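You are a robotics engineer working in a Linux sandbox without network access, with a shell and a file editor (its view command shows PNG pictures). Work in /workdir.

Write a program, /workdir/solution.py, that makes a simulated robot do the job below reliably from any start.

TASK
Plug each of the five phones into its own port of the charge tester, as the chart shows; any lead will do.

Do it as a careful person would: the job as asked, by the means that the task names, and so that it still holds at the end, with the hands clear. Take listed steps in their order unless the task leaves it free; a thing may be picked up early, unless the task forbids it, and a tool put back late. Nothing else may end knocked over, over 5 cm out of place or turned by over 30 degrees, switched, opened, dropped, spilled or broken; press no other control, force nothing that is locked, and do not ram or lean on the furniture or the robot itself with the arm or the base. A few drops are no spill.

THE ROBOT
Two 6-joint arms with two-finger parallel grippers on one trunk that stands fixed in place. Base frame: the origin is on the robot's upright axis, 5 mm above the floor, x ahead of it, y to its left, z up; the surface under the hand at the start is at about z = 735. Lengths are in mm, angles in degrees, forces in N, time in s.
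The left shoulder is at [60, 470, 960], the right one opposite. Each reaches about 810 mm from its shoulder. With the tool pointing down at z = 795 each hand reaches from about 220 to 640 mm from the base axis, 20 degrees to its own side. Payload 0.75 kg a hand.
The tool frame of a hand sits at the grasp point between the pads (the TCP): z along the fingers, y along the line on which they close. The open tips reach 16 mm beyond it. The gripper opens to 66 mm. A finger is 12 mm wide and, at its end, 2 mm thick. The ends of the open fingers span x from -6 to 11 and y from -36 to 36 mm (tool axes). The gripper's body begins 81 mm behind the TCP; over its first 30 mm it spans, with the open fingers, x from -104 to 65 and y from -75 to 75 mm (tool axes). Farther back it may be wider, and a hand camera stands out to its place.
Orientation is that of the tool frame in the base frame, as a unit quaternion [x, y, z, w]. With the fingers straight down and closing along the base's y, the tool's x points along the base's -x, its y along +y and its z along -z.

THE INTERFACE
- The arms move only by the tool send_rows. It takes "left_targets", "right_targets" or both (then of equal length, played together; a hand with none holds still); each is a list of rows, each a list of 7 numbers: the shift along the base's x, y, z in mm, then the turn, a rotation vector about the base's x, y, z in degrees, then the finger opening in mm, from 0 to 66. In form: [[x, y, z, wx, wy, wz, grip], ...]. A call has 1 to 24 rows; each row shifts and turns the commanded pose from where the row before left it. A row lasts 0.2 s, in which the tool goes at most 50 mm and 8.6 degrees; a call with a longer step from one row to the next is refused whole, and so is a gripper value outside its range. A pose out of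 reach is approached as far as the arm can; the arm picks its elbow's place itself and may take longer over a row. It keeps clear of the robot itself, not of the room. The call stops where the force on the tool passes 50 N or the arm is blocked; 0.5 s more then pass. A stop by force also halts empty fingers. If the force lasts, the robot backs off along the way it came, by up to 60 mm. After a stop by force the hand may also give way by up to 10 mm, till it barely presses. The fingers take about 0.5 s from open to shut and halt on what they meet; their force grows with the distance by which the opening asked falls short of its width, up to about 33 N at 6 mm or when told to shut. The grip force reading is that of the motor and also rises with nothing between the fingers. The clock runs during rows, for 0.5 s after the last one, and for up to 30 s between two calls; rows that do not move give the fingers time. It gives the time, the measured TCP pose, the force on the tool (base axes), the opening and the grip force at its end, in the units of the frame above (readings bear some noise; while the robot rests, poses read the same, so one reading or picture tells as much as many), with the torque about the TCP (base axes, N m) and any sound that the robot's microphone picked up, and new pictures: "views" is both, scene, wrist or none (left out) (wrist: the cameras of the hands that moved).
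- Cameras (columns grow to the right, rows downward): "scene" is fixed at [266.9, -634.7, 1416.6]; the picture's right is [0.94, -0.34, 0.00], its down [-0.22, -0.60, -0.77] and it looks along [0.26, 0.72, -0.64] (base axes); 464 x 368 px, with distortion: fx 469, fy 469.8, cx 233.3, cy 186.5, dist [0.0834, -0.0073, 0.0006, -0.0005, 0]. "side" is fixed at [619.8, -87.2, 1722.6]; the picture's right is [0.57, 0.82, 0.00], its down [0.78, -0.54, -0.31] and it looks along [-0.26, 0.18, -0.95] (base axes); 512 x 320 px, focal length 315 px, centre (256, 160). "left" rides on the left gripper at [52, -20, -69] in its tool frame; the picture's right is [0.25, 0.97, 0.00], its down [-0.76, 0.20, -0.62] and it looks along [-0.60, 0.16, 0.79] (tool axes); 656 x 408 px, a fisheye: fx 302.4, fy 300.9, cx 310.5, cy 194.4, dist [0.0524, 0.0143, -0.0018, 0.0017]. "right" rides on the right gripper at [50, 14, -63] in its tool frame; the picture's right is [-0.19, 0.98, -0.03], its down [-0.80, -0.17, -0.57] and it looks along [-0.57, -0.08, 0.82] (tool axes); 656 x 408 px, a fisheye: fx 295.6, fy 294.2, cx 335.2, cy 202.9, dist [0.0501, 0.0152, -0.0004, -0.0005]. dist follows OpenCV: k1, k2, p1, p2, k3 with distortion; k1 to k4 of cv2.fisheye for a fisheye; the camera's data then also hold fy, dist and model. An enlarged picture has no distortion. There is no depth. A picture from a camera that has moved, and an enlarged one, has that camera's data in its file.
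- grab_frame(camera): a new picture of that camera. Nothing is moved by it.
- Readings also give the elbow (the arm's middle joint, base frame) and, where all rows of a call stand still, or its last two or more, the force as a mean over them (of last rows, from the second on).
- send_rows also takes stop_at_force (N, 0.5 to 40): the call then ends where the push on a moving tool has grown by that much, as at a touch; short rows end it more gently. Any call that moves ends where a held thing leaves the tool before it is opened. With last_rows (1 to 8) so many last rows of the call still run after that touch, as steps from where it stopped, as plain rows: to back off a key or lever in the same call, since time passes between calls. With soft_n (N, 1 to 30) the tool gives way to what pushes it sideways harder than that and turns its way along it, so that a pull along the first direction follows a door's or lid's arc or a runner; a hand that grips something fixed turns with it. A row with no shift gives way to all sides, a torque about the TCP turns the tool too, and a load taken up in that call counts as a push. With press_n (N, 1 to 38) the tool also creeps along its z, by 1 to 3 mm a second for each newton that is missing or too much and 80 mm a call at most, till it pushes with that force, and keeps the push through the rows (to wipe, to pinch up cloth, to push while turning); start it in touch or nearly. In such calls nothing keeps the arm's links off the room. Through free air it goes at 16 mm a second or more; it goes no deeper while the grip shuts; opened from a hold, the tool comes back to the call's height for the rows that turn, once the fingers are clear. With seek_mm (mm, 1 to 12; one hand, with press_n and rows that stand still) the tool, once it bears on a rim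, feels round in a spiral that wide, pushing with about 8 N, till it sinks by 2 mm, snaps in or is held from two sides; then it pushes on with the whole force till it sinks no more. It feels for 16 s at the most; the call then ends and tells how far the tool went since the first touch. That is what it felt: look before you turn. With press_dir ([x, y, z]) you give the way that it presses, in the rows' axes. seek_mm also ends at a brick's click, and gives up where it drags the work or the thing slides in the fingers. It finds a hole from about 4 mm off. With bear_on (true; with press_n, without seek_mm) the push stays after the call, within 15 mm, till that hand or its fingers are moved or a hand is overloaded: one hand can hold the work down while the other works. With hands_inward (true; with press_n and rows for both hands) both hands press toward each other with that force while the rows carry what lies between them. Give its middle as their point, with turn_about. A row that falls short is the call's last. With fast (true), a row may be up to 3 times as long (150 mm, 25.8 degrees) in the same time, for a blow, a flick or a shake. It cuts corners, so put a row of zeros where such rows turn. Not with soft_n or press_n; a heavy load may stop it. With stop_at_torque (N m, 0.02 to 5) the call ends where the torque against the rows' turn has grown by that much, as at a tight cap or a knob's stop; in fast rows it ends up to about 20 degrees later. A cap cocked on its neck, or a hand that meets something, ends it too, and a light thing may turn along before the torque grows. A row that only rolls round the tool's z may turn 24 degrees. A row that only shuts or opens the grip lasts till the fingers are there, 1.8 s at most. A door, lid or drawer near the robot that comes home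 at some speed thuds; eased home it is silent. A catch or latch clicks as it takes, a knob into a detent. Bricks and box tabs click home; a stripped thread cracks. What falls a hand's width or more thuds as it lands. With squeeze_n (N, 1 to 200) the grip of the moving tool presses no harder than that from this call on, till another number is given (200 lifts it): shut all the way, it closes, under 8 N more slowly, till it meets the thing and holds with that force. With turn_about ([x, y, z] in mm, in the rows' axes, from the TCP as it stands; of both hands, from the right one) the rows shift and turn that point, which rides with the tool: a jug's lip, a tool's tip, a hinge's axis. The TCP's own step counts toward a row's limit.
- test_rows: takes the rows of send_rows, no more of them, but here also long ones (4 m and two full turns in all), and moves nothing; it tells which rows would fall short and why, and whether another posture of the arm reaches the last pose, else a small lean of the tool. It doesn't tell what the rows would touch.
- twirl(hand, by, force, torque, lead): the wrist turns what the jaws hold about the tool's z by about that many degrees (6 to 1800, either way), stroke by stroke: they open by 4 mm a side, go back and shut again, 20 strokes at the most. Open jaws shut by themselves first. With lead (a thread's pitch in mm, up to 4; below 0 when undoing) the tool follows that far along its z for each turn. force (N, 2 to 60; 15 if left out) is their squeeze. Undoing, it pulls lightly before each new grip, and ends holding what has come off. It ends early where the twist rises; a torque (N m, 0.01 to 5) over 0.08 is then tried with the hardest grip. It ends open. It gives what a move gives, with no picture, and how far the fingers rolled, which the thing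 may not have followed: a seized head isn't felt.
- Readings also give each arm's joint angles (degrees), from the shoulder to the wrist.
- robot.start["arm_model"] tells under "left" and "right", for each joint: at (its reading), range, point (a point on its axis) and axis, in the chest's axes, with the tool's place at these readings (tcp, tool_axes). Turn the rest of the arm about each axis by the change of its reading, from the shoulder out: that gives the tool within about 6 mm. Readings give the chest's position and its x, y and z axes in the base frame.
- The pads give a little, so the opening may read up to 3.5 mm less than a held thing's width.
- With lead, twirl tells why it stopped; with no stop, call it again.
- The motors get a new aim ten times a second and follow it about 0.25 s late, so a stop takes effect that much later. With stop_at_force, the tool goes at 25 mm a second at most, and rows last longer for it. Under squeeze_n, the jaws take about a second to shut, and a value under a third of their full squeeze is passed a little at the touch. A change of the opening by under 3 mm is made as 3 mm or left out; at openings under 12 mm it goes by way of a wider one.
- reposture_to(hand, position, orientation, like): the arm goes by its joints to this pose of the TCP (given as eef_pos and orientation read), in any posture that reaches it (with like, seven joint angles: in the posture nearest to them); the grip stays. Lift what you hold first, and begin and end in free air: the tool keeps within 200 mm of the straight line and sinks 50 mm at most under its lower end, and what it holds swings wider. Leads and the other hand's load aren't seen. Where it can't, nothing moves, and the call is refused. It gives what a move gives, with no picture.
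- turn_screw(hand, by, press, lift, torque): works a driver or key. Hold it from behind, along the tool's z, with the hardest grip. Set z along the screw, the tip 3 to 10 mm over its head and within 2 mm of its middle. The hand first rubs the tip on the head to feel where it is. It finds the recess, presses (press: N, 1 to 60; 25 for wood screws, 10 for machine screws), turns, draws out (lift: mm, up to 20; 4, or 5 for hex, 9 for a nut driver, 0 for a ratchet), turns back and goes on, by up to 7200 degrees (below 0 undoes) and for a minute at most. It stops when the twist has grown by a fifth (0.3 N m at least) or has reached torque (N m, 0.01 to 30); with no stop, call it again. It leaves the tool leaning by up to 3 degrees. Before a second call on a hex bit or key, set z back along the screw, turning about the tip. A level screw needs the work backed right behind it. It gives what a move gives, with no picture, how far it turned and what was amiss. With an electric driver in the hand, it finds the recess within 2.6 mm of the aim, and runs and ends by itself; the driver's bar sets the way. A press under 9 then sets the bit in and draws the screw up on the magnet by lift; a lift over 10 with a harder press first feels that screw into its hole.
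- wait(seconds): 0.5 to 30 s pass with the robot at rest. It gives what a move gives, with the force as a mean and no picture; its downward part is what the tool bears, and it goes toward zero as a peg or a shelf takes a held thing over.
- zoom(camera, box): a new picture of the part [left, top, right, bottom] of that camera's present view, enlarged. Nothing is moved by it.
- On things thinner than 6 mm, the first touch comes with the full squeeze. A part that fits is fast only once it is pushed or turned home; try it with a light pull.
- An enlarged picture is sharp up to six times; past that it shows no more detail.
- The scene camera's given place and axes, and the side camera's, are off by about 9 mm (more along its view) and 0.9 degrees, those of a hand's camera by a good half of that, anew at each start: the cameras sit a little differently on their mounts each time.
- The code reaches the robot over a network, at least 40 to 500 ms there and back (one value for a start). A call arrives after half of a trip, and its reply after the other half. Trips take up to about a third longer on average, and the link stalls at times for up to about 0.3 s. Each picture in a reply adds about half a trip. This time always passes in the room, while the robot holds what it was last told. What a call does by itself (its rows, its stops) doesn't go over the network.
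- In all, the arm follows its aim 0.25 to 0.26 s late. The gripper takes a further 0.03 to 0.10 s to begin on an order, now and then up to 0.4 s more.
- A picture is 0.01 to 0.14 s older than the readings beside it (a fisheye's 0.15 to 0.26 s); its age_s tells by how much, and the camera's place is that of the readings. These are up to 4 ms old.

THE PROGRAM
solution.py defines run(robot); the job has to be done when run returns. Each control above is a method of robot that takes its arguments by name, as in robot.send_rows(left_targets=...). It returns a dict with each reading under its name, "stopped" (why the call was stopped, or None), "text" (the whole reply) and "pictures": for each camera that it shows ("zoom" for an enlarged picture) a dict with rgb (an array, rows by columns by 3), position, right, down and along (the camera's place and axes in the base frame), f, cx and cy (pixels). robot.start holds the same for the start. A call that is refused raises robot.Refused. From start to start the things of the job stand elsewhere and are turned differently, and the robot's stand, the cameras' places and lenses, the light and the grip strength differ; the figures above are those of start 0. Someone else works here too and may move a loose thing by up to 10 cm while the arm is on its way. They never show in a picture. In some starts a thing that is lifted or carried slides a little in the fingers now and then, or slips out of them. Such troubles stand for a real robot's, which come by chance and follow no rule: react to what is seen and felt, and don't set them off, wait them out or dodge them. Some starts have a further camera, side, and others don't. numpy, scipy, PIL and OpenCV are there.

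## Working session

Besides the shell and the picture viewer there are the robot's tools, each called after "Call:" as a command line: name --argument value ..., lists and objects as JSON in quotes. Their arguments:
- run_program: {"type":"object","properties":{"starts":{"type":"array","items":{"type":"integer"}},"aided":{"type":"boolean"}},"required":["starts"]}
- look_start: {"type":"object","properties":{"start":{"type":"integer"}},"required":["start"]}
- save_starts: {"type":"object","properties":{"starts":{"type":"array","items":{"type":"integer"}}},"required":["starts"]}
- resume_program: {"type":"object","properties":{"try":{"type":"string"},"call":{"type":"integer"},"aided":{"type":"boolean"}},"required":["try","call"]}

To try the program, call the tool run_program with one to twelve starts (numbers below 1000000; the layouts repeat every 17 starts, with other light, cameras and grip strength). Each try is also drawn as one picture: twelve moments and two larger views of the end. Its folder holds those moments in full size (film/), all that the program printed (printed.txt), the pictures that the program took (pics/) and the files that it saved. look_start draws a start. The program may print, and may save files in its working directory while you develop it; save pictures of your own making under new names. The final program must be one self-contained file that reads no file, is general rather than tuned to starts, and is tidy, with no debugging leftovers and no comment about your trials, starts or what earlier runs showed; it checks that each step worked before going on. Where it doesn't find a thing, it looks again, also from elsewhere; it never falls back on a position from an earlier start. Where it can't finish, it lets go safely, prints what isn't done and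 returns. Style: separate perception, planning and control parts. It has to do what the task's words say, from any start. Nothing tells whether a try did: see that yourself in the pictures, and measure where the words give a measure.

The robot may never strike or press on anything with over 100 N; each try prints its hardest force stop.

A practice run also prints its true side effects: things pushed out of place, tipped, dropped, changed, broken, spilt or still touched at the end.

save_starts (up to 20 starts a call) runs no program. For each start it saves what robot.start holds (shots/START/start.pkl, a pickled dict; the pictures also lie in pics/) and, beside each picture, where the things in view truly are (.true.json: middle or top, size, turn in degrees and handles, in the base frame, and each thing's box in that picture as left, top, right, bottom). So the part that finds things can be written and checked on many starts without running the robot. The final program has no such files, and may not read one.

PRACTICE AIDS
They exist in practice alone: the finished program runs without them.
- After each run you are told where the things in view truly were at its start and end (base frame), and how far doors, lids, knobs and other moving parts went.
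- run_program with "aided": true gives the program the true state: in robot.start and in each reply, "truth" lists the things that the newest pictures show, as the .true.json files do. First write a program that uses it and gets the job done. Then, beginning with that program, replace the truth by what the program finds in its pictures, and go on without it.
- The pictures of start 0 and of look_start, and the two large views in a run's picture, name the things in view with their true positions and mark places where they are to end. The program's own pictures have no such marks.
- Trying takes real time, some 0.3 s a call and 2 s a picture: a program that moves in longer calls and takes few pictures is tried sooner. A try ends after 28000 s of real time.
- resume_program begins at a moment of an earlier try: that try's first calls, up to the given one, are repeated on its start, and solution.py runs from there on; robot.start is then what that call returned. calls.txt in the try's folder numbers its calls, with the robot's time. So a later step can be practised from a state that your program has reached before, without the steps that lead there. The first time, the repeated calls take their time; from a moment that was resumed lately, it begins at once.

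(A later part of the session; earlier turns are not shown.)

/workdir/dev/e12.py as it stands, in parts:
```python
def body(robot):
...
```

Call:
run_program --starts '[51,52,54,56,60,62,65,66]' --aided true

```text
start 51: the program ran to its end; ended at 1888 s after 895 calls; force stops 1, the hardest at 50 N; side effects: none; picture: runs/017_start51/film.png
truly, at the start (base frame, mm): white charging lead middle [319.0, 278.0, 737.0]; wide lead plug middle [456.0, 302.0, 739.0], turned -94.0 degrees; slim lead plug middle [438.0, 237.0, 739.0], turned -87.0 degrees; blue charging lead middle [320.0, 183.0, 737.0]; wide lead plug middle [459.0, 149.0, 739.0], turned -109.0 degrees; slim lead plug middle [421.0, 132.0, 739.0], turned -101.0 degrees; black charging lead middle [287.0, 105.0, 737.0]; wide lead plug middle [417.0, 48.0, 739.0], turned -140.0 degrees; slim lead plug middle [362.0, 29.0, 739.0], turned -77.0 degrees; teal charging lead middle [318.0, -61.0, 737.0]; wide lead plug middle [411.0, 16.0, 739.0], turned -78.0 degrees; slim lead plug middle [461.0, -54.0, 739.0], turned -93.0 degrees; purple charging lead middle [324.0, -180.0, 737.0]; wide lead plug middle [453.0, -175.0, 739.0], turned -100.0 degrees; slim lead plug middle [453.0, -193.0, 739.0], turned -86.0 degrees; cased phone middle [550.0, 232.0, 775.0], turned -82.0 degrees
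truly, at the end (base frame, mm): white charging lead middle [385.0, 158.0, 757.0]; wide lead plug middle [490.0, 35.0, 777.0], turned -84.0 degrees; slim lead plug middle [458.0, 300.0, 775.0], turned -81.0 degrees; blue charging lead middle [369.0, 138.0, 751.0]; wide lead plug middle [486.0, 66.0, 776.0], turned -82.0 degrees; slim lead plug middle [469.0, 221.0, 775.0], turned -82.0 degrees; black charging lead middle [340.0, 30.0, 746.0]; wide lead plug middle [498.0, -28.0, 777.0], turned -82.0 degrees; slim lead plug middle [269.0, -81.0, 739.0], turned -150.0 degrees; teal charging lead middle [384.0, -116.0, 752.0]; wide lead plug middle [503.0, -59.0, 777.0], turned -82.0 degrees; slim lead plug middle [515.0, -131.0, 774.0], turned -82.0 degrees; purple charging lead middle [394.0, -118.0, 757.0]; wide lead plug middle [494.0, 4.0, 777.0], turned -82.0 degrees; slim lead plug middle [527.0, -211.0, 775.0], turned -82.0 degrees; cased phone middle [539.0, 312.0, 775.0], turned -82.0 degrees

start 52: the program ran to its end; ended at 2043 s after 909 calls; force stops 0; side effects: none; picture: runs/017_start52/film.png
truly, at the start (base frame, mm): white charging lead middle [284.0, 240.0, 745.0]; wide lead plug middle [398.0, 159.0, 747.0], turned -103.0 degrees; slim lead plug middle [330.0, 178.0, 745.0], turned -56.0 degrees; blue charging lead middle [365.0, 111.0, 743.0]; wide lead plug middle [504.0, 149.0, 746.0], turned -87.0 degrees; slim lead plug middle [481.0, 84.0, 745.0], turned -71.0 degrees; black charging lead middle [351.0, -79.0, 745.0]; wide lead plug middle [427.0, 22.0, 746.0], turned -62.0 degrees; slim lead plug middle [488.0, -52.0, 745.0], turned -97.0 degrees; teal charging lead middle [344.0, -146.0, 743.0]; wide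 lead plug middle [462.0, -86.0, 746.0], turned -73.0 degrees; slim lead plug middle [473.0, -129.0, 745.0], turned -73.0 degrees; purple charging lead middle [368.0, -257.0, 743.0]; wide lead plug middle [481.0, -203.0, 746.0], turned -42.0 degrees; slim lead plug middle [500.0, -249.0, 745.0], turned -78.0 degrees; cased phone middle [588.0, 153.0, 782.0], turned -90.0 degrees
truly, at the end (base frame, mm): white charging lead middle [526.0, 334.0, 749.0]; wide lead plug middle [467.0, 304.0, 747.0], turned 87.0 degrees; slim lead plug middle [504.0, 234.0, 781.0], turned -91.0 degrees; blue charging lead middle [393.0, 79.0, 757.0]; wide lead plug middle [500.0, 0.0, 784.0], turned -94.0 degrees; slim lead plug middle [505.0, 152.0, 781.0], turned -89.0 degrees; black charging lead middle [368.0, -55.0, 753.0]; wide lead plug middle [502.0, -99.0, 784.0], turned -90.0 degrees; slim lead plug middle [422.0, 74.0, 748.0], turned -37.0 degrees; teal charging lead middle [379.0, -161.0, 756.0]; wide lead plug middle [502.0, -132.0, 784.0], turned -90.0 degrees; slim lead plug middle [507.0, -202.0, 781.0], turned -90.0 degrees; purple charging lead middle [403.0, -72.0, 752.0]; wide lead plug middle [468.0, 81.0, 750.0], turned -92.0 degrees; slim lead plug middle [494.0, -253.0, 745.0], turned -147.0 degrees; screenless phone middle [529.0, -490.0, 759.0], turned -108.0 degrees

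start 54: the program ran to its end; ended at 1492 s after 671 calls; force stops 3, the hardest at 55 N; side effects: none; picture: runs/017_start54/film.png
truly, at the start (base frame, mm): white charging lead middle [404.0, 237.0, 737.0]; wide lead plug middle [508.0, 362.0, 739.0], turned -39.0 degrees; slim lead plug middle [483.0, 264.0, 738.0], turned -21.0 degrees; blue charging lead middle [355.0, 129.0, 738.0]; wide lead plug middle [494.0, 120.0, 739.0], turned -89.0 degrees; slim lead plug middle [462.0, 138.0, 738.0], turned -116.0 degrees; black charging lead middle [298.0, 29.0, 740.0]; wide lead plug middle [414.0, 71.0, 739.0], turned -102.0 degrees; slim lead plug middle [423.0, 26.0, 739.0], turned -110.0 degrees; teal charging lead middle [275.0, -38.0, 739.0]; wide lead plug middle [429.0, -7.0, 739.0], turned -90.0 degrees; slim lead plug middle [363.0, -114.0, 738.0], turned -68.0 degrees; purple charging lead middle [382.0, -206.0, 737.0]; wide lead plug middle [484.0, -128.0, 739.0], turned -53.0 degrees; slim lead plug middle [510.0, -200.0, 738.0], turned -120.0 degrees; cased phone middle [586.0, 230.0, 774.0], turned -90.0 degrees
truly, at the end (base frame, mm): white charging lead middle [413.0, 182.0, 757.0]; wide lead plug middle [495.0, 46.0, 779.0], turned -90.0 degrees; slim lead plug middle [506.0, 309.0, 774.0], turned -90.0 degrees; blue charging lead middle [390.0, 163.0, 752.0]; wide lead plug middle [495.0, 79.0, 779.0], turned -90.0 degrees; slim lead plug middle [505.0, 230.0, 774.0], turned -90.0 degrees; black charging lead middle [392.0, 68.0, 755.0]; wide lead plug middle [494.0, -22.0, 779.0], turned -94.0 degrees; slim lead plug middle [505.0, 152.0, 774.0], turned -90.0 degrees; teal charging lead middle [387.0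, -78.0, 750.0]; wide lead plug middle [495.0, -56.0, 779.0], turned -90.0 degrees; slim lead plug middle [505.0, -125.0, 774.0], turned -90.0 degrees; purple charging lead middle [383.0, -99.0, 755.0]; wide lead plug middle [495.0, 12.0, 779.0], turned -90.0 degrees; slim lead plug middle [505.0, -204.0, 774.0], turned -91.0 degrees; screenless phone middle [495.0, -499.0, 751.0], turned -94.0 degrees

start 56: the program ran to its end; ended at 2065 s after 824 calls; force stops 1, the hardest at 50 N; side effects: none; picture: runs/017_start56/film.png
truly, at the start (base frame, mm): white charging lead middle [390.0, 348.0, 743.0]; wide lead plug middle [508.0, 273.0, 746.0], turned -131.0 degrees; slim lead plug middle [455.0, 245.0, 745.0], turned -137.0 degrees; blue charging lead middle [295.0, 141.0, 743.0]; wide lead plug middle [424.0, 141.0, 746.0], turned -116.0 degrees; slim lead plug middle [410.0, 75.0, 745.0], turned -81.0 degrees; black charging lead middle [436.0, 99.0, 744.0]; wide lead plug middle [564.0, 181.0, 746.0], turned -73.0 degrees; slim lead plug middle [548.0, 92.0, 745.0], turned -64.0 degrees; teal charging lead middle [301.0, -56.0, 743.0]; wide lead plug middle [395.0, -55.0, 746.0], turned -124.0 degrees; slim lead plug middle [447.0, -71.0, 745.0], turned -93.0 degrees; purple charging lead middle [328.0, -255.0, 743.0]; wide lead plug middle [453.0, -244.0, 746.0], turned -111.0 degrees; slim lead plug middle [449.0, -336.0, 745.0], turned -106.0 degrees; cased phone middle [552.0, -194.0, 781.0], turned -104.0 degrees
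truly, at the end (base frame, mm): white charging lead middle [470.0, 141.0, 766.0]; wide lead plug middle [510.0, -9.0, 783.0], turned -105.0 degrees; slim lead plug middle [580.0, 248.0, 781.0], turned -104.0 degrees; blue charging lead middle [438.0, 103.0, 761.0]; wide lead plug middle [517.0, 22.0, 783.0], turned -104.0 degrees; slim lead plug middle [560.0, 171.0, 780.0], turned -104.0 degrees; black charging lead middle [414.0, 41.0, 759.0]; wide lead plug middle [494.0, -71.0, 783.0], turned -106.0 degrees; slim lead plug middle [541.0, 94.0, 781.0], turned -103.0 degrees; teal charging lead middle [357.0, -110.0, 760.0]; wide lead plug middle [486.0, -102.0, 783.0], turned -105.0 degrees; slim lead plug middle [474.0, -173.0, 781.0], turned -105.0 degrees; purple charging lead middle [365.0, -120.0, 760.0]; wide lead plug middle [502.0, -40.0, 783.0], turned -104.0 degrees; slim lead plug middle [454.0, -251.0, 781.0], turned -105.0 degrees; screenless phone middle [374.0, -507.0, 758.0], turned -104.0 degrees

start 60: the program ran to its end; ended at 1421 s after 696 calls; force stops 2, the hardest at 59 N; side effects: none; picture: runs/017_start60/film.png
truly, at the start (base frame, mm): white charging lead middle [294.0, 202.0, 743.0]; wide lead plug middle [389.0, 187.0, 743.0], turned -127.0 degrees; slim lead plug middle [424.0, 168.0, 744.0], turned -144.0 degrees; blue charging lead middle [372.0, 75.0, 741.0]; wide lead plug middle [504.0, 78.0, 743.0], turned -69.0 degrees; slim lead plug middle [456.0, -11.0, 743.0], turned -159.0 degrees; black charging lead middle [295.0, -24.0, 743.0]; wide lead plug middle [405.0, 79.0, 745.0], turned -18.0 degrees; slim lead plug middle [411.0, -60.0, 743.0], turned -99.0 degrees; teal charging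 lead middle [307.0, -117.0, 742.0]; wide lead plug middle [442.0, -64.0, 743.0], turned -51.0 degrees; slim lead plug middle [408.0, -185.0, 743.0], turned -104.0 degrees; purple charging lead middle [327.0, -288.0, 741.0]; wide lead plug middle [443.0, -214.0, 743.0], turned -57.0 degrees; slim lead plug middle [455.0, -315.0, 743.0], turned -101.0 degrees; cased phone middle [585.0, -207.0, 778.0], turned -94.0 degrees
truly, at the end (base frame, mm): white charging lead middle [439.0, 109.0, 762.0]; wide lead plug middle [515.0, -33.0, 779.0], turned -97.0 degrees; slim lead plug middle [537.0, 233.0, 778.0], turned -94.0 degrees; blue charging lead middle [406.0, 96.0, 749.0]; wide lead plug middle [501.0, 45.0, 743.0], turned -124.0 degrees; slim lead plug middle [531.0, 154.0, 778.0], turned -94.0 degrees; black charging lead middle [418.0, -20.0, 763.0]; wide lead plug middle [509.0, -95.0, 780.0], turned -95.0 degrees; slim lead plug middle [525.0, 73.0, 778.0], turned -94.0 degrees; teal charging lead middle [389.0, -126.0, 755.0]; wide lead plug middle [508.0, -126.0, 779.0], turned -94.0 degrees; slim lead plug middle [504.0, -201.0, 778.0], turned -94.0 degrees; purple charging lead middle [390.0, -163.0, 758.0]; wide lead plug middle [513.0, -64.0, 779.0], turned -94.0 degrees; slim lead plug middle [498.0, -281.0, 778.0], turned -94.0 degrees; screenless phone middle [426.0, -573.0, 756.0], turned -85.0 degrees

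start 62: the program ran to its end; ended at 2248 s after 946 calls; force stops 0; side effects: none; picture: runs/017_start62/film.png
truly, at the start (base frame, mm): white charging lead middle [443.0, 77.0, 746.0]; wide lead plug middle [542.0, 90.0, 747.0], turned -66.0 degrees; slim lead plug middle [573.0, 56.0, 747.0], turned -101.0 degrees; blue charging lead middle [363.0, 25.0, 745.0]; wide lead plug middle [469.0, -45.0, 747.0], turned -103.0 degrees; slim lead plug middle [459.0, -58.0, 746.0], turned -113.0 degrees; black charging lead middle [373.0, -105.0, 745.0]; wide lead plug middle [505.0, -112.0, 747.0], turned -103.0 degrees; slim lead plug middle [493.0, -155.0, 746.0], turned -103.0 degrees; teal charging lead middle [368.0, -223.0, 746.0]; wide lead plug middle [474.0, -174.0, 747.0], turned -61.0 degrees; slim lead plug middle [508.0, -240.0, 746.0], turned -89.0 degrees; purple charging lead middle [419.0, -289.0, 745.0]; wide lead plug middle [526.0, -359.0, 747.0], turned -142.0 degrees; slim lead plug middle [469.0, -409.0, 746.0], turned -179.0 degrees; cased phone middle [664.0, -74.0, 782.0], turned -102.0 degrees
truly, at the end (base frame, mm): white charging lead middle [501.0, -15.0, 763.0]; wide lead plug middle [559.0, -162.0, 783.0], turned -103.0 degrees; slim lead plug middle [617.0, 99.0, 782.0], turned -101.0 degrees; blue charging lead middle [478.0, 79.0, 752.0]; wide lead plug middle [404.0, -44.0, 747.0], turned 160.0 degrees; slim lead plug middle [600.0, 22.0, 782.0], turned -104.0 degrees; black charging lead middle [460.0, -114.0, 760.0]; wide lead plug middle [548.0, -223.0, 783.0], turned -102.0 degrees; slim lead plug middle [583.0, -58.0, 782.0], turned -98.0 degrees; teal charging lead middle [424.0, -245.0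, 763.0]; wide lead plug middle [542.0, -253.0, 783.0], turned -102.0 degrees; slim lead plug middle [529.0, -327.0, 782.0], turned -102.0 degrees; purple charging lead middle [407.0, -269.0, 759.0]; wide lead plug middle [554.0, -193.0, 783.0], turned -102.0 degrees; slim lead plug middle [484.0, -398.0, 782.0], turned -104.0 degrees; cased phone middle [565.0, -416.0, 782.0], turned -102.0 degrees

start 65: the program ran to its end; ended at 2198 s after 890 calls; force stops 1, the hardest at 50 N; side effects: none; picture: runs/017_start65/film.png
truly, at the start (base frame, mm): white charging lead middle [406.0, 167.0, 751.0]; wide lead plug middle [520.0, 239.0, 753.0], turned -64.0 degrees; slim lead plug middle [538.0, 147.0, 753.0], turned -103.0 degrees; blue charging lead middle [301.0, 105.0, 751.0]; wide lead plug middle [436.0, 67.0, 753.0], turned -129.0 degrees; slim lead plug middle [403.0, 73.0, 753.0], turned -95.0 degrees; black charging lead middle [344.0, -39.0, 756.0]; wide lead plug middle [453.0, 18.0, 754.0], turned -33.0 degrees; slim lead plug middle [463.0, -33.0, 755.0], turned -109.0 degrees; teal charging lead middle [361.0, -49.0, 753.0]; wide lead plug middle [435.0, -98.0, 754.0], turned -138.0 degrees; slim lead plug middle [462.0, -174.0, 753.0], turned -136.0 degrees; purple charging lead middle [325.0, -315.0, 751.0]; wide lead plug middle [415.0, -250.0, 753.0], turned -83.0 degrees; slim lead plug middle [447.0, -252.0, 753.0], turned -65.0 degrees; cased phone middle [626.0, 136.0, 789.0], turned -96.0 degrees
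truly, at the end (base frame, mm): white charging lead middle [434.0, 106.0, 768.0]; wide lead plug middle [526.0, -43.0, 788.0], turned 83.0 degrees; slim lead plug middle [552.0, 225.0, 789.0], turned 86.0 degrees; blue charging lead middle [428.0, 74.0, 768.0]; wide lead plug middle [529.0, -13.0, 788.0], turned -97.0 degrees; slim lead plug middle [544.0, 145.0, 789.0], turned -96.0 degrees; black charging lead middle [430.0, -7.0, 768.0]; wide lead plug middle [519.0, -103.0, 788.0], turned -96.0 degrees; slim lead plug middle [535.0, 63.0, 789.0], turned -95.0 degrees; teal charging lead middle [401.0, -124.0, 765.0]; wide lead plug middle [516.0, -133.0, 788.0], turned -96.0 degrees; slim lead plug middle [506.0, -207.0, 789.0], turned -96.0 degrees; purple charging lead middle [395.0, -172.0, 768.0]; wide lead plug middle [522.0, -73.0, 788.0], turned -96.0 degrees; slim lead plug middle [497.0, -289.0, 789.0], turned -93.0 degrees; screenless phone middle [498.0, -501.0, 765.0], turned -127.0 degrees

start 66: the program ran to its end; ended at 571 s after 262 calls; force stops 1, the hardest at 80 N; side effects: none; picture: runs/017_start66/film.png
truly, at the start (base frame, mm): white charging lead middle [351.0, 360.0, 732.0]; wide lead plug middle [476.0, 421.0, 735.0], turned -89.0 degrees; slim lead plug middle [473.0, 350.0, 734.0], turned -48.0 degrees; blue charging lead middle [354.0, 174.0, 735.0]; wide lead plug middle [454.0, 253.0, 736.0], turned -14.0 degrees; slim lead plug middle [436.0, 237.0, 734.0], turned 6.0 degrees; black charging lead middle [344.0, 117.0, 734.0]; wide lead plug middle [452.0, 172.0, 735.0], turned -29.0 degrees; slim lead plug middle [466.0, 140.0, 734.0], turned -59.0 degrees; teal charging lead middle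 [298.0, 81.0, 734.0]; wide lead plug middle [433.0, 89.0, 735.0], turned -95.0 degrees; slim lead plug middle [422.0, 49.0, 734.0], turned -96.0 degrees; purple charging lead middle [379.0, 11.0, 733.0]; wide lead plug middle [509.0, -13.0, 735.0], turned -109.0 degrees; slim lead plug middle [493.0, -55.0, 734.0], turned -109.0 degrees; cased phone middle [623.0, -12.0, 772.0], turned -87.0 degrees
truly, at the end (base frame, mm): white charging lead middle [350.0, 369.0, 732.0]; wide lead plug middle [476.0, 421.0, 735.0], turned -87.0 degrees; slim lead plug middle [475.0, 374.0, 734.0], turned -55.0 degrees; blue charging lead middle [353.0, 292.0, 742.0]; wide lead plug middle [384.0, 281.0, 735.0], turned -104.0 degrees; slim lead plug middle [519.0, 336.0, 772.0], turned -86.0 degrees; black charging lead middle [390.0, 219.0, 742.0]; wide lead plug middle [493.0, 193.0, 735.0], turned -100.0 degrees; slim lead plug middle [523.0, 253.0, 772.0], turned -87.0 degrees; teal charging lead middle [307.0, 84.0, 734.0]; wide lead plug middle [409.0, 117.0, 735.0], turned -158.0 degrees; slim lead plug middle [385.0, -84.0, 734.0], turned -136.0 degrees; purple charging lead middle [376.0, 2.0, 733.0]; wide lead plug middle [509.0, -13.0, 735.0], turned -109.0 degrees; slim lead plug middle [493.0, -55.0, 734.0], turned -109.0 degrees; cased phone middle [604.0, 341.0, 772.0], turned -87.0 degrees
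```

```bash
cd /workdir && cat > tmp/brief.sh <<'E'
#!/bin/bash
for r in "$@"; do echo "== $r"; grep -h -E "^STEP|Trying|RESULT|Pressing|Error|Trouble|heard|^calls" /workdir/runs/$r/printed.txt | sed -e 's/STEP //; s/Trying anew, since the/  !/; s/ lean / l/; s/ cost / $/; s/\[16. 16.\]//; s/body@-3/b/; s/the commanded pose is now.*//; s/arm was stopped: stopped in row//; s/Pressing the plug in/  P/' | cut -c1-150; done
E
chmod +x tmp/brief.sh; tmp/brief.sh 017_start51 017_start52 017_start66
```

```text
== 017_start51
0 c104 v40 green slim 0.59 (-51,-53,-11) r b l28  $0.0 -> phone 5
1 c140 v47 blue slim 0.66 (-66,136,-19) l cord@-43 l12  $1.0 -> REST(-141,162,-19)
2 c155 v49 purple wide 0.66 (-76,-171,-17) r cord@-43 l12  $1.0 -> REST(-118,-166,1)
3 c168 v50 purple slim 0.56 (-92,-194,-9) r b l28  $0.6 -> phone 3
4 c201 v56 white wide 0.59 (-9,300,-11) l cord@-43 l0  $1.1 -> REST(-76,336,-36)
5 c216 v59 black wide 0.58 (-87,57,-48) l cord@-43 l12  $-1.5 -> REST(-153,76,-2)
6 c237 v63 white slim 0.59 (-36,238,-15) l b l28  $0.0 -> phone 2
7 c265 v68 blue slim 0.64 (-109,126,-25) l b l28  $0.0 -> phone 1
8 c296 v74 white wide 0.58 (-68,356,-12) l b l10  $1.0 -> port 2
  ! left  3 (left hand): the force on the tool passed its limit at 50 N (the readings are from after the stop); 
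  P port 2 home.
9 c356 v82 green wide 0.59 (-86,23,37) r b l28  $0.0 -> port 5
10 c398 v89 black slim 0.56 (-164,29,-28) l cord@-43 l12  $1.2 -> REST(-214,61,-28)
11 c413 v91 black wide 0.61 (-170,59,-55) l b l22  $0.6 -> REST(-148,-14,-39)
12 c433 v94 black wide 0.60 (-148,-14,-57) r b l28  $0.4 -> port 4
13 c475 v102 purple wide 0.63 (-114,-170,-36) r cord@-105 l0  $2.3 -> REST(-173,-179,-11)
14 c488 v104 purple wide 0.62 (-200,-154,39) r cord@-43 l12  $1.0 -> REST(-212,-173,65)
15 c499 v105 purple wide 0.62 (-199,-182,45) r cord@-43 l12  $2.0 -> REST(-215,-204,60)
16 c510 v106 purple wide 0.63 (-208,-205,52) r cord@-43 l12  $3.0 -> REST(-225,-230,52)
17 c521 v107 purple wide 0.64 (-230,-219,68) r b l28  $0.0 -> port 3
18 c553 v112 blue wide 0.65 (-28,150,-41) l b l22 [ 3. 16.] $5.1 -> port 1
19 c605 v119 black slim 0.62 (-245,-54,-67) l b l28  $0.0 -> phone 4
Trying anew, since a finger did not get down beside the black slim plug.
20 c621 v122 black slim 0.62 (-245,-54,-67) l b l28  $2.5 -> phone 4
Trying anew, since a finger did not get down beside the black slim plug.
21 c637 v125 black slim 0.61 (-245,-54,-67) r cord@-43 l12  $2.3 -> REST(-254,-26,-67)
Trying anew, since a finger did not get down beside the black slim plug.
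22 c648 v126 black slim 0.62 (-245,-54,-67) r cord@-43 l12  $4.8 -> REST(-254,-26,-67)
Trying anew, since a finger did not get down beside the black slim plug.
23 c659 v127 black slim 0.61 (-245,-54,-67) l b l28  $5.0 -> phone 4
Trying anew, since a finger did not get down beside the black slim plug.
24 c675 v130 black slim 0.61 (-245,-54,-67) r cord@-43 l12  $7.2 -> REST(-254,-26,-67)
Trying anew, since a finger did not get down beside the black slim plug.
25 c686 v131 black slim 0.62 (-245,-54,-67) l b l28  $7.5 -> phone 4
Trying anew, since a finger did not get down beside the black slim plug.
26 c702 v134 black slim 0.62 (-245,-54,-67) r cord@-43 l12  $9.6 -> REST(-254,-26,-67)
Trying anew, since a finger did not get down beside the black slim plug.
27 c713 v135 black slim 0.62 (-245,-54,-67) l b l28  $10.0 -> phone 4
Trying anew, since a finger did not get down beside the black slim plug.
28 c729 v138 black slim 0.62 (-245,-54,-67) r cord@-43 l12  $12.0 -> REST(-254,-26,-67)
Trying anew, since a finger did not get down beside the black slim plug.
29 c740 v139 black slim 0.62 (-245,-54,-67) l b l28  $12.5 -> phone 4
Trying anew, since a finger did not get down beside the black slim plug.
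30 c756 v142 black slim 0.61 (-245,-54,-67) r cord@-43 l12  $14.4 -> REST(-254,-26,-67)
Trying anew, since a finger did not get down beside the black slim plug.
31 c767 v143 black slim 0.62 (-245,-54,-67) l b l28  $15.0 -> phone 4
Trying anew, since a finger did not get down beside the black slim plug.
32 c783 v146 black slim 0.61 (-245,-54,-67) r cord@-43 l12  $16.9 -> REST(-254,-26,-67)
Trying anew, since a finger did not get down beside the black slim plug.
33 c794 v147 black slim 0.62 (-245,-54,-67) l b l28  $17.5 -> phone 4
Trying anew, since a finger did not get down beside the black slim plug.
34 c810 v150 black slim 0.61 (-245,-54,-67) r cord@-43 l12  $19.4 -> REST(-254,-26,-67)
Trying anew, since a finger did not get down beside the black slim plug.
35 c821 v151 black slim 0.62 (-245,-54,-67) l b l28  $20.0 -> phone 4
Trying anew, since a finger did not get down beside the black slim plug.
36 c837 v154 black slim 0.61 (-245,-54,-67) r cord@-43 l12  $21.9 -> REST(-254,-25,-67)
Trying anew, since a finger did not get down beside the black slim plug.
37 c848 v155 black slim 0.63 (-245,-54,-67) l b l28  $22.5 -> phone 4
Trying anew, since a finger did not get down beside the black slim plug.
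38 c864 v158 black slim 0.62 (-245,-54,-67) r cord@-43 l12  $24.4 -> REST(-254,-26,-67)
Trying anew, since a finger did not get down beside the black slim plug.
39 c875 v159 black slim 0.62 (-245,-54,-67) l b l28  $25.0 -> phone 4
Trying anew, since a finger did not get down beside the black slim plug.
RESULT empty ['the phone for port 4'] steps 40 sweeps 1 [('blue', 'blue'), ('white', 'white'), ('purple', 'purple'), ('black', None), ('green', 'green
calls 895 real 1931 cpu 251 sim 1888
== 017_start52
0 c108 v41 black slim 0.49 (-24,15,-6) r cord@-70 l12  $-12.6 -> REST(-103,3,-6)
1 c121 v43 purple slim 0.63 (-14,-182,11) r b l28  $0.0 -> phone 3
2 c152 v49 green slim 0.62 (-39,-61,17) r b l22  $1.2 -> REST(-50,56,46)
3 c181 v56 white slim 0.53 (-180,245,34) l b l28  $0.0 -> phone 2
4 c226 v63 blue wide 0.66 (-8,216,2) l cord@-44 l12  $1.2 -> REST(-51,193,42)
5 c239 v65 white wide 0.49 (-105,231,-59) l cord@-43 l12  $-1.0 -> REST(-112,257,-74)
6 c254 v68 blue slim 0.62 (-30,150,4) l cord@-43 l12 [13. 16.] $1.2 -> REST(-102,125,29)
7 c265 v69 blue slim 0.64 (-97,107,4) l cord@-43 l12  $2.4 -> REST(-142,104,4)
8 c276 v70 blue slim 0.64 (-137,97,-1) l b l28  $0.0 -> phone 1
9 c332 v79 green wide 0.65 (-43,-14,-8) r b l28  $0.0 -> port 5
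10 c361 v84 purple wide 0.63 (-39,-139,29) r b l22  $0.4 -> port 3
11 c392 v89 green slim 0.57 (-71,41,59) r b l28  $0.0 -> phone 5
   [call 403] ['heard: pop']
15 c447 v101 black wide 0.59 (-97,80,29) r b l28  $0.5 -> port 4
16 c483 v107 blue wide 0.70 (-43,164,-41) l b l28 [16.  1.] $8.0 -> port 1
17 c512 v112 white wide 0.50 (-107,256,-82) l b l45  $3.7 -> port 2
  ! left arm cannot reach.
18 c533 v116 white wide 0.52 (-64,249,-72) l b l22  $5.4 -> REST(-63,248,-67)
19 c550 v120 white wide 0.58 (-63,247,-67) l cord@-137 l12 [16.  8.] $5.5 -> REST(-70,272,-62)
20 c561 v121 white wide 0.49 (-67,270,-67) l b l45  $6.2 -> port 2
  ! left arm cannot reach.
21 c582 v125 white wide 0.54 (-89,244,-69) l cord@-43 l12  $4.3 -> REST(-97,272,-69)
22 c595 v127 white wide 0.52 (-101,270,-88) l cord@-122 l12 [16. 15.] $5.3 -> REST(-99,300,-88)
23 c608 v129 white wide 0.62 (-89,291,-94) l body@0 l45  $10.1 -> port 2
  ! left arm cannot reach.
24 c629 v133 white wide 0.50 (-103,244,-69) l cord@-43 l12  $6.2 -> REST(-110,273,-69)
25 c640 v134 white wide 0.52 (-117,269,-94) l cord@-43 l12  $7.2 -> REST(-116,297,-79)
26 c654 v136 white wide 0.46 (-131,296,-117) l cord@-137 l12  $8.2 -> REST(-118,323,-117)
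27 c667 v138 white wide 0.59 (-105,310,-118) l cord@-83 l12 [16. 15.] $9.7 -> REST(-96,328,-103)
28 c681 v140 white wide 0.61 (-86,311,-111) l cord@-67 l12  $10.0 -> REST(-38,368,-132)
29 c694 v141 white wide 0.52 (-5,333,-93) l cord@-44 l12  $10.2 -> REST(-1,363,-93)
30 c713 v144 black slim 0.62 (-44,12,14) r b l34 [16.  6.] $10.0 -> REST(-77,164,55)
Trying anew, since a finger did not get down beside the black slim plug.
31 c732 v148 black slim 0.54 (-40,13,14) r body@-7 l34 [16. 15.] $11.1 -> REST(-77,152,54)
   [call 744] ['heard: pop']
35 c782 v161 white wide 0.53 (7,354,-81) l b l45  $8.3 -> port 2
  ! left arm cannot reach.
36 c805 v166 white wide 0.60 (-91,328,-103) l cord@-59 l12  $11.9 -> REST(-44,373,-142)
37 c818 v167 white wide 0.55 (-67,362,-154) l cord@-44 l12  $13.1 -> REST(-12,370,-176)
38 c873 v185 purple wide 0.46 (-39,152,0) l b l22  $-0.5 -> REST(-50,164,52)
  ! fingers closed to 17.2 mm, which is not the purple wide plug.
39 c890 v189 purple wide 0.48 (-42,149,-1) l b l22  $2.3 -> REST(-133,212,63)
  ! fingers closed to 17.0 mm, which is not the purple wide plug.
RESULT empty ['port 2', 'port 3', 'the phone for port 3', 'the phone for port 4'] steps 40 sweeps 3 [('blue', 'blue'), (None, 'white'), (None, None), 
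calls 909 real 2320 cpu 322 sim 2043
== 017_start66
0 c110 v42 green slim 0.65 (-119,-63,-9) l b l22  $-7.7 -> REST(-162,-195,-49)
1 c136 v47 white slim 0.52 (-52,235,38) l b l22  $1.1 -> REST(-49,260,31)
2 c153 v51 green wide 0.68 (-107,-24,-8) l cord@-44 l12  $1.2 -> REST(-149,-25,10)
3 c170 v55 blue slim 0.57 (-96,125,92) l cord@-44 l12 [12. 16.] $2.1 -> REST(-134,59,68)
4 c183 v57 blue wide 0.57 (-111,66,46) l cord@-60 l12 [16. 14.] $2.0 -> REST(-184,51,25)
5 c194 v58 blue slim 0.62 (-173,73,65) l b l22  $0.1 -> phone 1
6 c223 v64 black slim 0.58 (-70,24,31) l b l28  $0.0 -> phone 4
7 c252 v70 blue wide 0.64 (-127,148,-38) l cord@-113 l12  $1.9 -> REST(-198,171,-24)
    raise Trouble(f"the {self.name} arm was stopped: {reply['stopped']}")
<run_path>.Trouble: the left  3 (left hand): the force on the tool passed its limit at 80 N (the readings are from after the stop); 
calls 262 real 728 cpu 116 sim 571
```

```bash
cd /workdir && tmp/brief.sh 017_start54 017_start56 017_start60 017_start62 017_start65 | sed -E 's/ c[0-9]+ v/ v/; s/ 0\.[0-9]+ \(/ (/; s/ wide/W/; s/ slim/S/; s/ -> />/; s/REST//; s/\(the readings.*//; s/the force on the tool passed its limit//' | awk '/^==/{n=0} {n++; if (n<=27 || /RESULT/) print}' | cut -c1-80; tail -30 runs/017_start66/printed.txt | cut -c1-160 | grep -v "^ *$" | grep -v "\^\^" | head -30
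```

```text
== 017_start54
0 v41 whiteW (1,351,51) l cord@-44 l12  $-1.0>(-16,338,26)
1 v43 whiteS (-19,255,61) l b l28  $0.0>phone 2
2 v48 purpleS (3,-212,-28) r body@-7 l45  $0.0>phone 3
  ! right  3 (right hand):  at 55 N 
3 v52 blueS (-43,126,-26) l body@-7 l28 [16.  9.] $0.0>phone 1
4 v57 greenW (-77,-18,0) r cord@-44 l12  $1.2>(-107,-18,0)
5 v58 greenW (-107,-21,-1) r b l28  $0.0>port 5
6 v63 blackW (-91,59,-11) l b l34  $0.0>port 4
  P port 4 home.
  P port 4 home.
7 v70 blueW (-17,114,-23) l cord@-44 l12  $1.2>(-43,128,-23)
8 v72 whiteW (-36,348,33) l b l28  $0.5>port 2
9 v78 greenS (-123,-142,31) r b l22  $1.2>(-77,-134,13)
10 v82 purpleW (-22,-139,37) r cord@-44 l12  $1.2>(-36,-156,62)
11 v83 greenS (-76,-134,13) r b l28  $0.0>phone 5
12 v88 purpleW (-22,-171,31) r cord@-44 l12 [16. 15.] $0.3>(-70,-177,-7)
13 v89 purpleW (-76,-152,27) r b l22  $0.8>(-49,-182,19)
14 v92 purpleW (-47,-183,17) r b l28  $0.0>port 3
15 v97 purpleS (-6,-212,-38) r cord@-43 l12  $1.9>(-30,-194,-38)
16 v98 purpleS (-31,-191,-39) r b l28  $2.5>phone 3
17 v103 blueW (-13,112,-34) l cord@-44 l12  $2.2>(-37,130,-34)
18 v104 blueW (-34,133,-24) l cord@-44 l12  $6.3>(-66,159,-43)
19 v105 blueW (-33,172,-7) l b l28  $0.0>port 1
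20 v110 blackS (-44,31,7) l cord@-43 l12  $1.2>(-74,27,7)
21 v111 blackS (-69,47,26) l cord@-43 l12  $2.3>(-96,33,26)
22 v112 blackS (-91,55,45) l b l28  $0.0>phone 4
RESULT empty [] steps 29 sweeps 1 [('blue', 'blue'), ('white', 'white'), ('purpl
== 017_start56
0 v41 greenS (-57,-43,10) r b l28  $0.0>phone 5
1 v48 blackS (2,139,39) l cord@-43 l12  $-0.3>(-21,125,24)
2 v51 blueS (-127,90,23) l cord@-73 l12  $0.9>(-206,87,23)
  ! fingers closed to 3.6 mm, which is not the blueS plug.
3 v54 blueW (-130,160,-7) l cord@-44 l12  $0.9>(-200,190,-31)
4 v58 blackW (-17,216,31) l b l22  $0.9>(-50,261,27)
5 v62 greenW (-95,-29,2) r cord@-44 l12  $1.2>(-125,-31,2)
6 v64 purpleW (-9,-208,-6) r cord@-44 l12  $1.2>(-38,-204,-6)
7 v65 purpleW (-38,-204,-8) r cord@-44 l12  $1.9>(-67,-199,-8)
8 v67 greenW (-121,-24,13) r cord@-44 l12  $2.2>(-150,-31,13)
9 v68 greenW (-145,-25,25) r cord@-44 l12  $2.9>(-172,-38,25)
10 v70 purpleS (4,-296,-7) r b l34 [16. 13.] $2.4>phone 3
11 v76 blueS (-124,96,17) l cord@-43 l12  $3.9>(-172,48,62)
12 v82 blackW (-92,211,44) l b l22  $2.0>(-50,165,25)
13 v86 blueW (-183,224,22) l cord@-44 l12  $2.2>(-210,212,22)
14 v87 blueW (-211,214,26) l cord@-44 l12  $3.2>(-237,200,26)
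15 v88 blueW (-237,202,29) l cord@-44 l12  $4.2>(-263,187,29)
16 v90 greenW (-171,-29,34) r cord@-44 l12  $4.2>(-191,-47,49)
17 v91 greenW (-182,-52,35) r cord@-44 l12  $5.0>(-206,-69,35)
18 v93 purpleW (-50,-186,0) r cord@-44 l12  $3.2>(-77,-191,15)
19 v95 purpleW (-76,-197,0) r body@0 l28  $3.6>port 3
20 v100 blueW (-263,189,30) l cord@-44 l12  $5.2>(-288,173,30)
21 v104 blueS (-149,30,8) l cord@-119 l12  $4.6>(-206,46,-16)
22 v105 blueS (-190,84,1) l b l28  $0.0>phone 1
23 v110 blackW (-58,162,12) l b l45  $0.0>port 4
24 v115 blackS (-21,69,31) l b l28  $2.9>phone 4
RESULT empty [] steps 37 sweeps 3 [('blue', 'blue'), ('white', 'white'), ('purpl
== 017_start60
0 v46 greenW (-81,-4,44) r body@0 l22  $0.0>port 5
1 v51 purpleS (-48,-254,-6) r b l28  $0.0>phone 3
  ! right  5 (right hand):  at 50 N 
2 v57 whiteS (-116,224,-50) l b l10  $0.0>phone 2
3 v62 blueS (-70,48,-64) l b l28  $0.0>phone 1
4 v67 blueW (-15,141,3) l cord@-43 l12  $1.2>(-45,140,3)
5 v69 purpleW (-67,-153,19) r b l22  $1.3>(-49,-170,17)
6 v73 greenS (-104,-129,-4) r b l28  $0.0>phone 5
7 v78 purpleW (-50,-172,17) r b l22  $1.0>port 3
8 v83 purpleS (-16,-211,-21) r cord@-43 l12  $1.9>(-44,-200,-21)
9 v84 purpleS (-45,-201,-26) r b l28  $2.5>phone 3
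10 v89 blueW (-43,137,-8) l cord@-43 l12  $2.2>(-65,135,17)
11 v93 blackW (-160,187,85) l cord@-94 l12  $1.9>(-207,122,85)
12 v97 whiteW (-115,247,-72) l cord@-43 l12  $1.2>(-134,304,-72)
13 v98 whiteW (-122,313,-50) l cord@-43 l12  $-0.0>(-136,337,-64)
14 v99 whiteW (-119,349,-34) l b l10  $1.1>(-119,345,10)
15 v102 whiteW (-121,345,10) l b l45  $0.6>port 2
16 v107 blackS (-93,0,-5) l body@-7 l28  $7.5>phone 4
17 v113 blackW (-191,139,74) r b l16 [ 5. 16.] $2.2>port 4
  ! right  5 (right hand):  at 59 N 
18 v119 blueW (-52,115,-48) l cord@-118 l12 [ 7. 16.] $10.5>(-78,131,-63)
  ! fingers closed to 0.0 mm, which is not the blueW plug.
RESULT empty ['port 1'] steps 19 sweeps 10 [(None, 'blue'), ('white', 'white'), 
calls 696 real 1688 cpu 293 sim 1421
== 017_start62
0 v44 purpleW (-5,-168,-40) r cord@-43 l12  $-0.8>(-25,-159,-14)
1 v47 whiteW (-79,274,36) l body@0 l34  $-0.5>(-92,165,8)
2 v51 whiteS (-65,238,15) l b l28  $0.0>phone 2
3 v56 purpleS (-49,-229,-69) r b l28  $0.0>phone 3
4 v63 greenW (-92,2,39) r cord@-43 l12  $1.5>(-159,-9,-5)
5 v67 blueS (-130,112,-11) r cord@-89 l12 [12. 16.] $1.2>(-191,115,18)
6 v69 blueS (-191,78,-5) r cord@-72 l12  $2.1>(-257,113,-24)
7 v70 blueS (-248,115,-19) l b l40  $2.1>phone 1
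8 v77 blackS (-76,24,0) r b l40  $2.5>phone 4
  P the phone for port 4 home.
  P the phone for port 4 home.
9 v85 greenW (-164,28,57) r cord@-43 l12  $2.2>(-180,3,57)
10 v87 purpleW (-18,-179,-47) r cord@-43 l12  $2.2>(-37,-168,-21)
11 v88 purpleW (-44,-184,-44) r b l28  $0.0>port 3
12 v96 greenW (-175,7,61) r cord@-43 l12  $3.2>(-191,-14,46)
13 v100 whiteW (-61,169,-51) l b l34  $1.5>(-176,69,-72)
14 v104 greenW (-193,0,57) r cord@-43 l12  $4.2>(-209,-24,57)
15 v105 greenW (-199,-10,54) r cord@-43 l12  $5.2>(-216,-34,54)
16 v106 greenW (-206,-18,54) r cord@-43 l12  $6.2>(-223,-42,54)
17 v108 blackW (-75,38,-46) r b l28  $6.0>port 4
18 v113 whiteW (-170,61,-99) r b l22  $5.9>port 2
19 v118 greenW (-214,-26,56) r cord@-43 l12  $7.2>(-230,-51,56)
20 v119 greenW (-222,-36,58) r b l16 [ 1. 16.] $8.0>port 5
21 v126 greenS (-106,-24,49) r cord@-128 l12  $3.6>(-159,-47,25)
22 v128 greenS (-150,-49,24) r cord@-90 l12 [16. 15.] $2.1>(-212,-50,-6)
  ! fingers closed to 0.0 mm, which is not the greenS plug.
RESULT empty ['port 1'] steps 40 sweeps 1 [(None, 'blue'), ('white', 'white'), (
== 017_start65
0 v42 whiteW (-45,309,32) l b l34  $-11.4>(-190,-87,-65)
1 v46 purpleS (-65,-185,32) r b l16  $0.0>phone 3
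2 v51 whiteS (-43,194,22) l b l28  $0.1>phone 2
3 v56 purpleW (-84,-170,12) r cord@-43 l12  $1.2>(-113,-177,12)
4 v59 greenS (-59,-105,-40) r cord@-43 l12  $1.2>(-79,-96,-14)
5 v62 greenW (-94,-33,-43) r cord@-43 l12  $1.2>(-116,-18,-28)
6 v67 blackS (-72,33,-12) l b l22  $1.4>(-162,284,61)
7 v72 blackW (-61,117,12) r b l45  $0.4>port 4
8 v78 purpleW (-110,-164,19) r cord@-43 l12  $2.2>(-137,-174,19)
9 v80 blueW (-112,135,-15) l body@0 l34  $1.7>port 1
10 v85 purpleW (-137,-126,61) r cord@-43 l12  $3.2>(-151,-152,61)
11 v86 purpleW (-151,-151,59) r cord@-43 l12  $4.2>(-166,-177,59)
12 v87 purpleW (-169,-173,59) r cord@-43 l12  $5.2>(-183,-199,59)
13 v88 purpleW (-190,-190,68) r cord@-43 l12  $6.2>(-201,-218,68)
14 v94 blueS (-120,133,6) l cord@-98 l12  $1.1>(-171,113,19)
15 v97 whiteW (-183,-4,-78) r b l28  $0.0>port 2
16 v105 purpleW (-208,-207,80) r cord@-43 l12  $7.2>(-213,-236,80)
17 v106 purpleW (-224,-229,92) r cord@-43 l12  $8.2>(-222,-259,92)
18 v107 purpleW (-232,-254,102) r cord@-43 l12  $9.2>(-222,-273,127)
19 v108 purpleW (-210,-266,105) r cord@-43 l12 [12. 16.] $10.2>(-199,-285,130)
20 v112 blackS (-9,128,22) l b l40  $0.0>phone 4
  ! blackS plug does not lie as it seemed to.
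21 v115 blackS (-8,126,27) r cord@-43 l25  $1.5>(-29,120,1)
  ! fingers closed to 0.0 mm, which is not the blackS plug.
22 v116 blackS (-23,130,24) l b l28  $2.5>phone 4
  P the phone for port 4 home.
RESULT empty [] steps 36 sweeps 1 [('blue', 'blue'), ('white', 'white'), ('purpl
  File "solution.py", line 2022, in _
    old(job, s)
  File "solution.py", line 1912, in carry_out
    self.look_at(plug.place)
  File "solution.py", line 1837, in look_at
    self.bench.take_in(look_down(arm, place, height, 120), arm.width, place)
  File "solution.py", line 1590, in look_down
    arm.move(target)
  File "solution.py", line 1395, in move
    self.drive(aims)
  File "solution.py", line 1380, in drive
    self.send(rows + [np.zeros(6)] * rest)
  File "solution.py", line 1951, in <lambda>
    old = getattr(owner, name); setattr(owner, name, lambda *a, **k: f(old, *a, **k))
  File "solution.py", line 1955, in _
    try: return old(self, rows, **k)
  File "solution.py", line 1366, in send
    raise Trouble(f"the {self.name} arm was stopped: {reply['stopped']}")
<run_path>.Trouble: the left arm was stopped: stopped in row 3 (left hand): the force on the tool passed its limit at 80 N (the readings are from after the stop
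calls 262 real 728 cpu 116 sim 571
```

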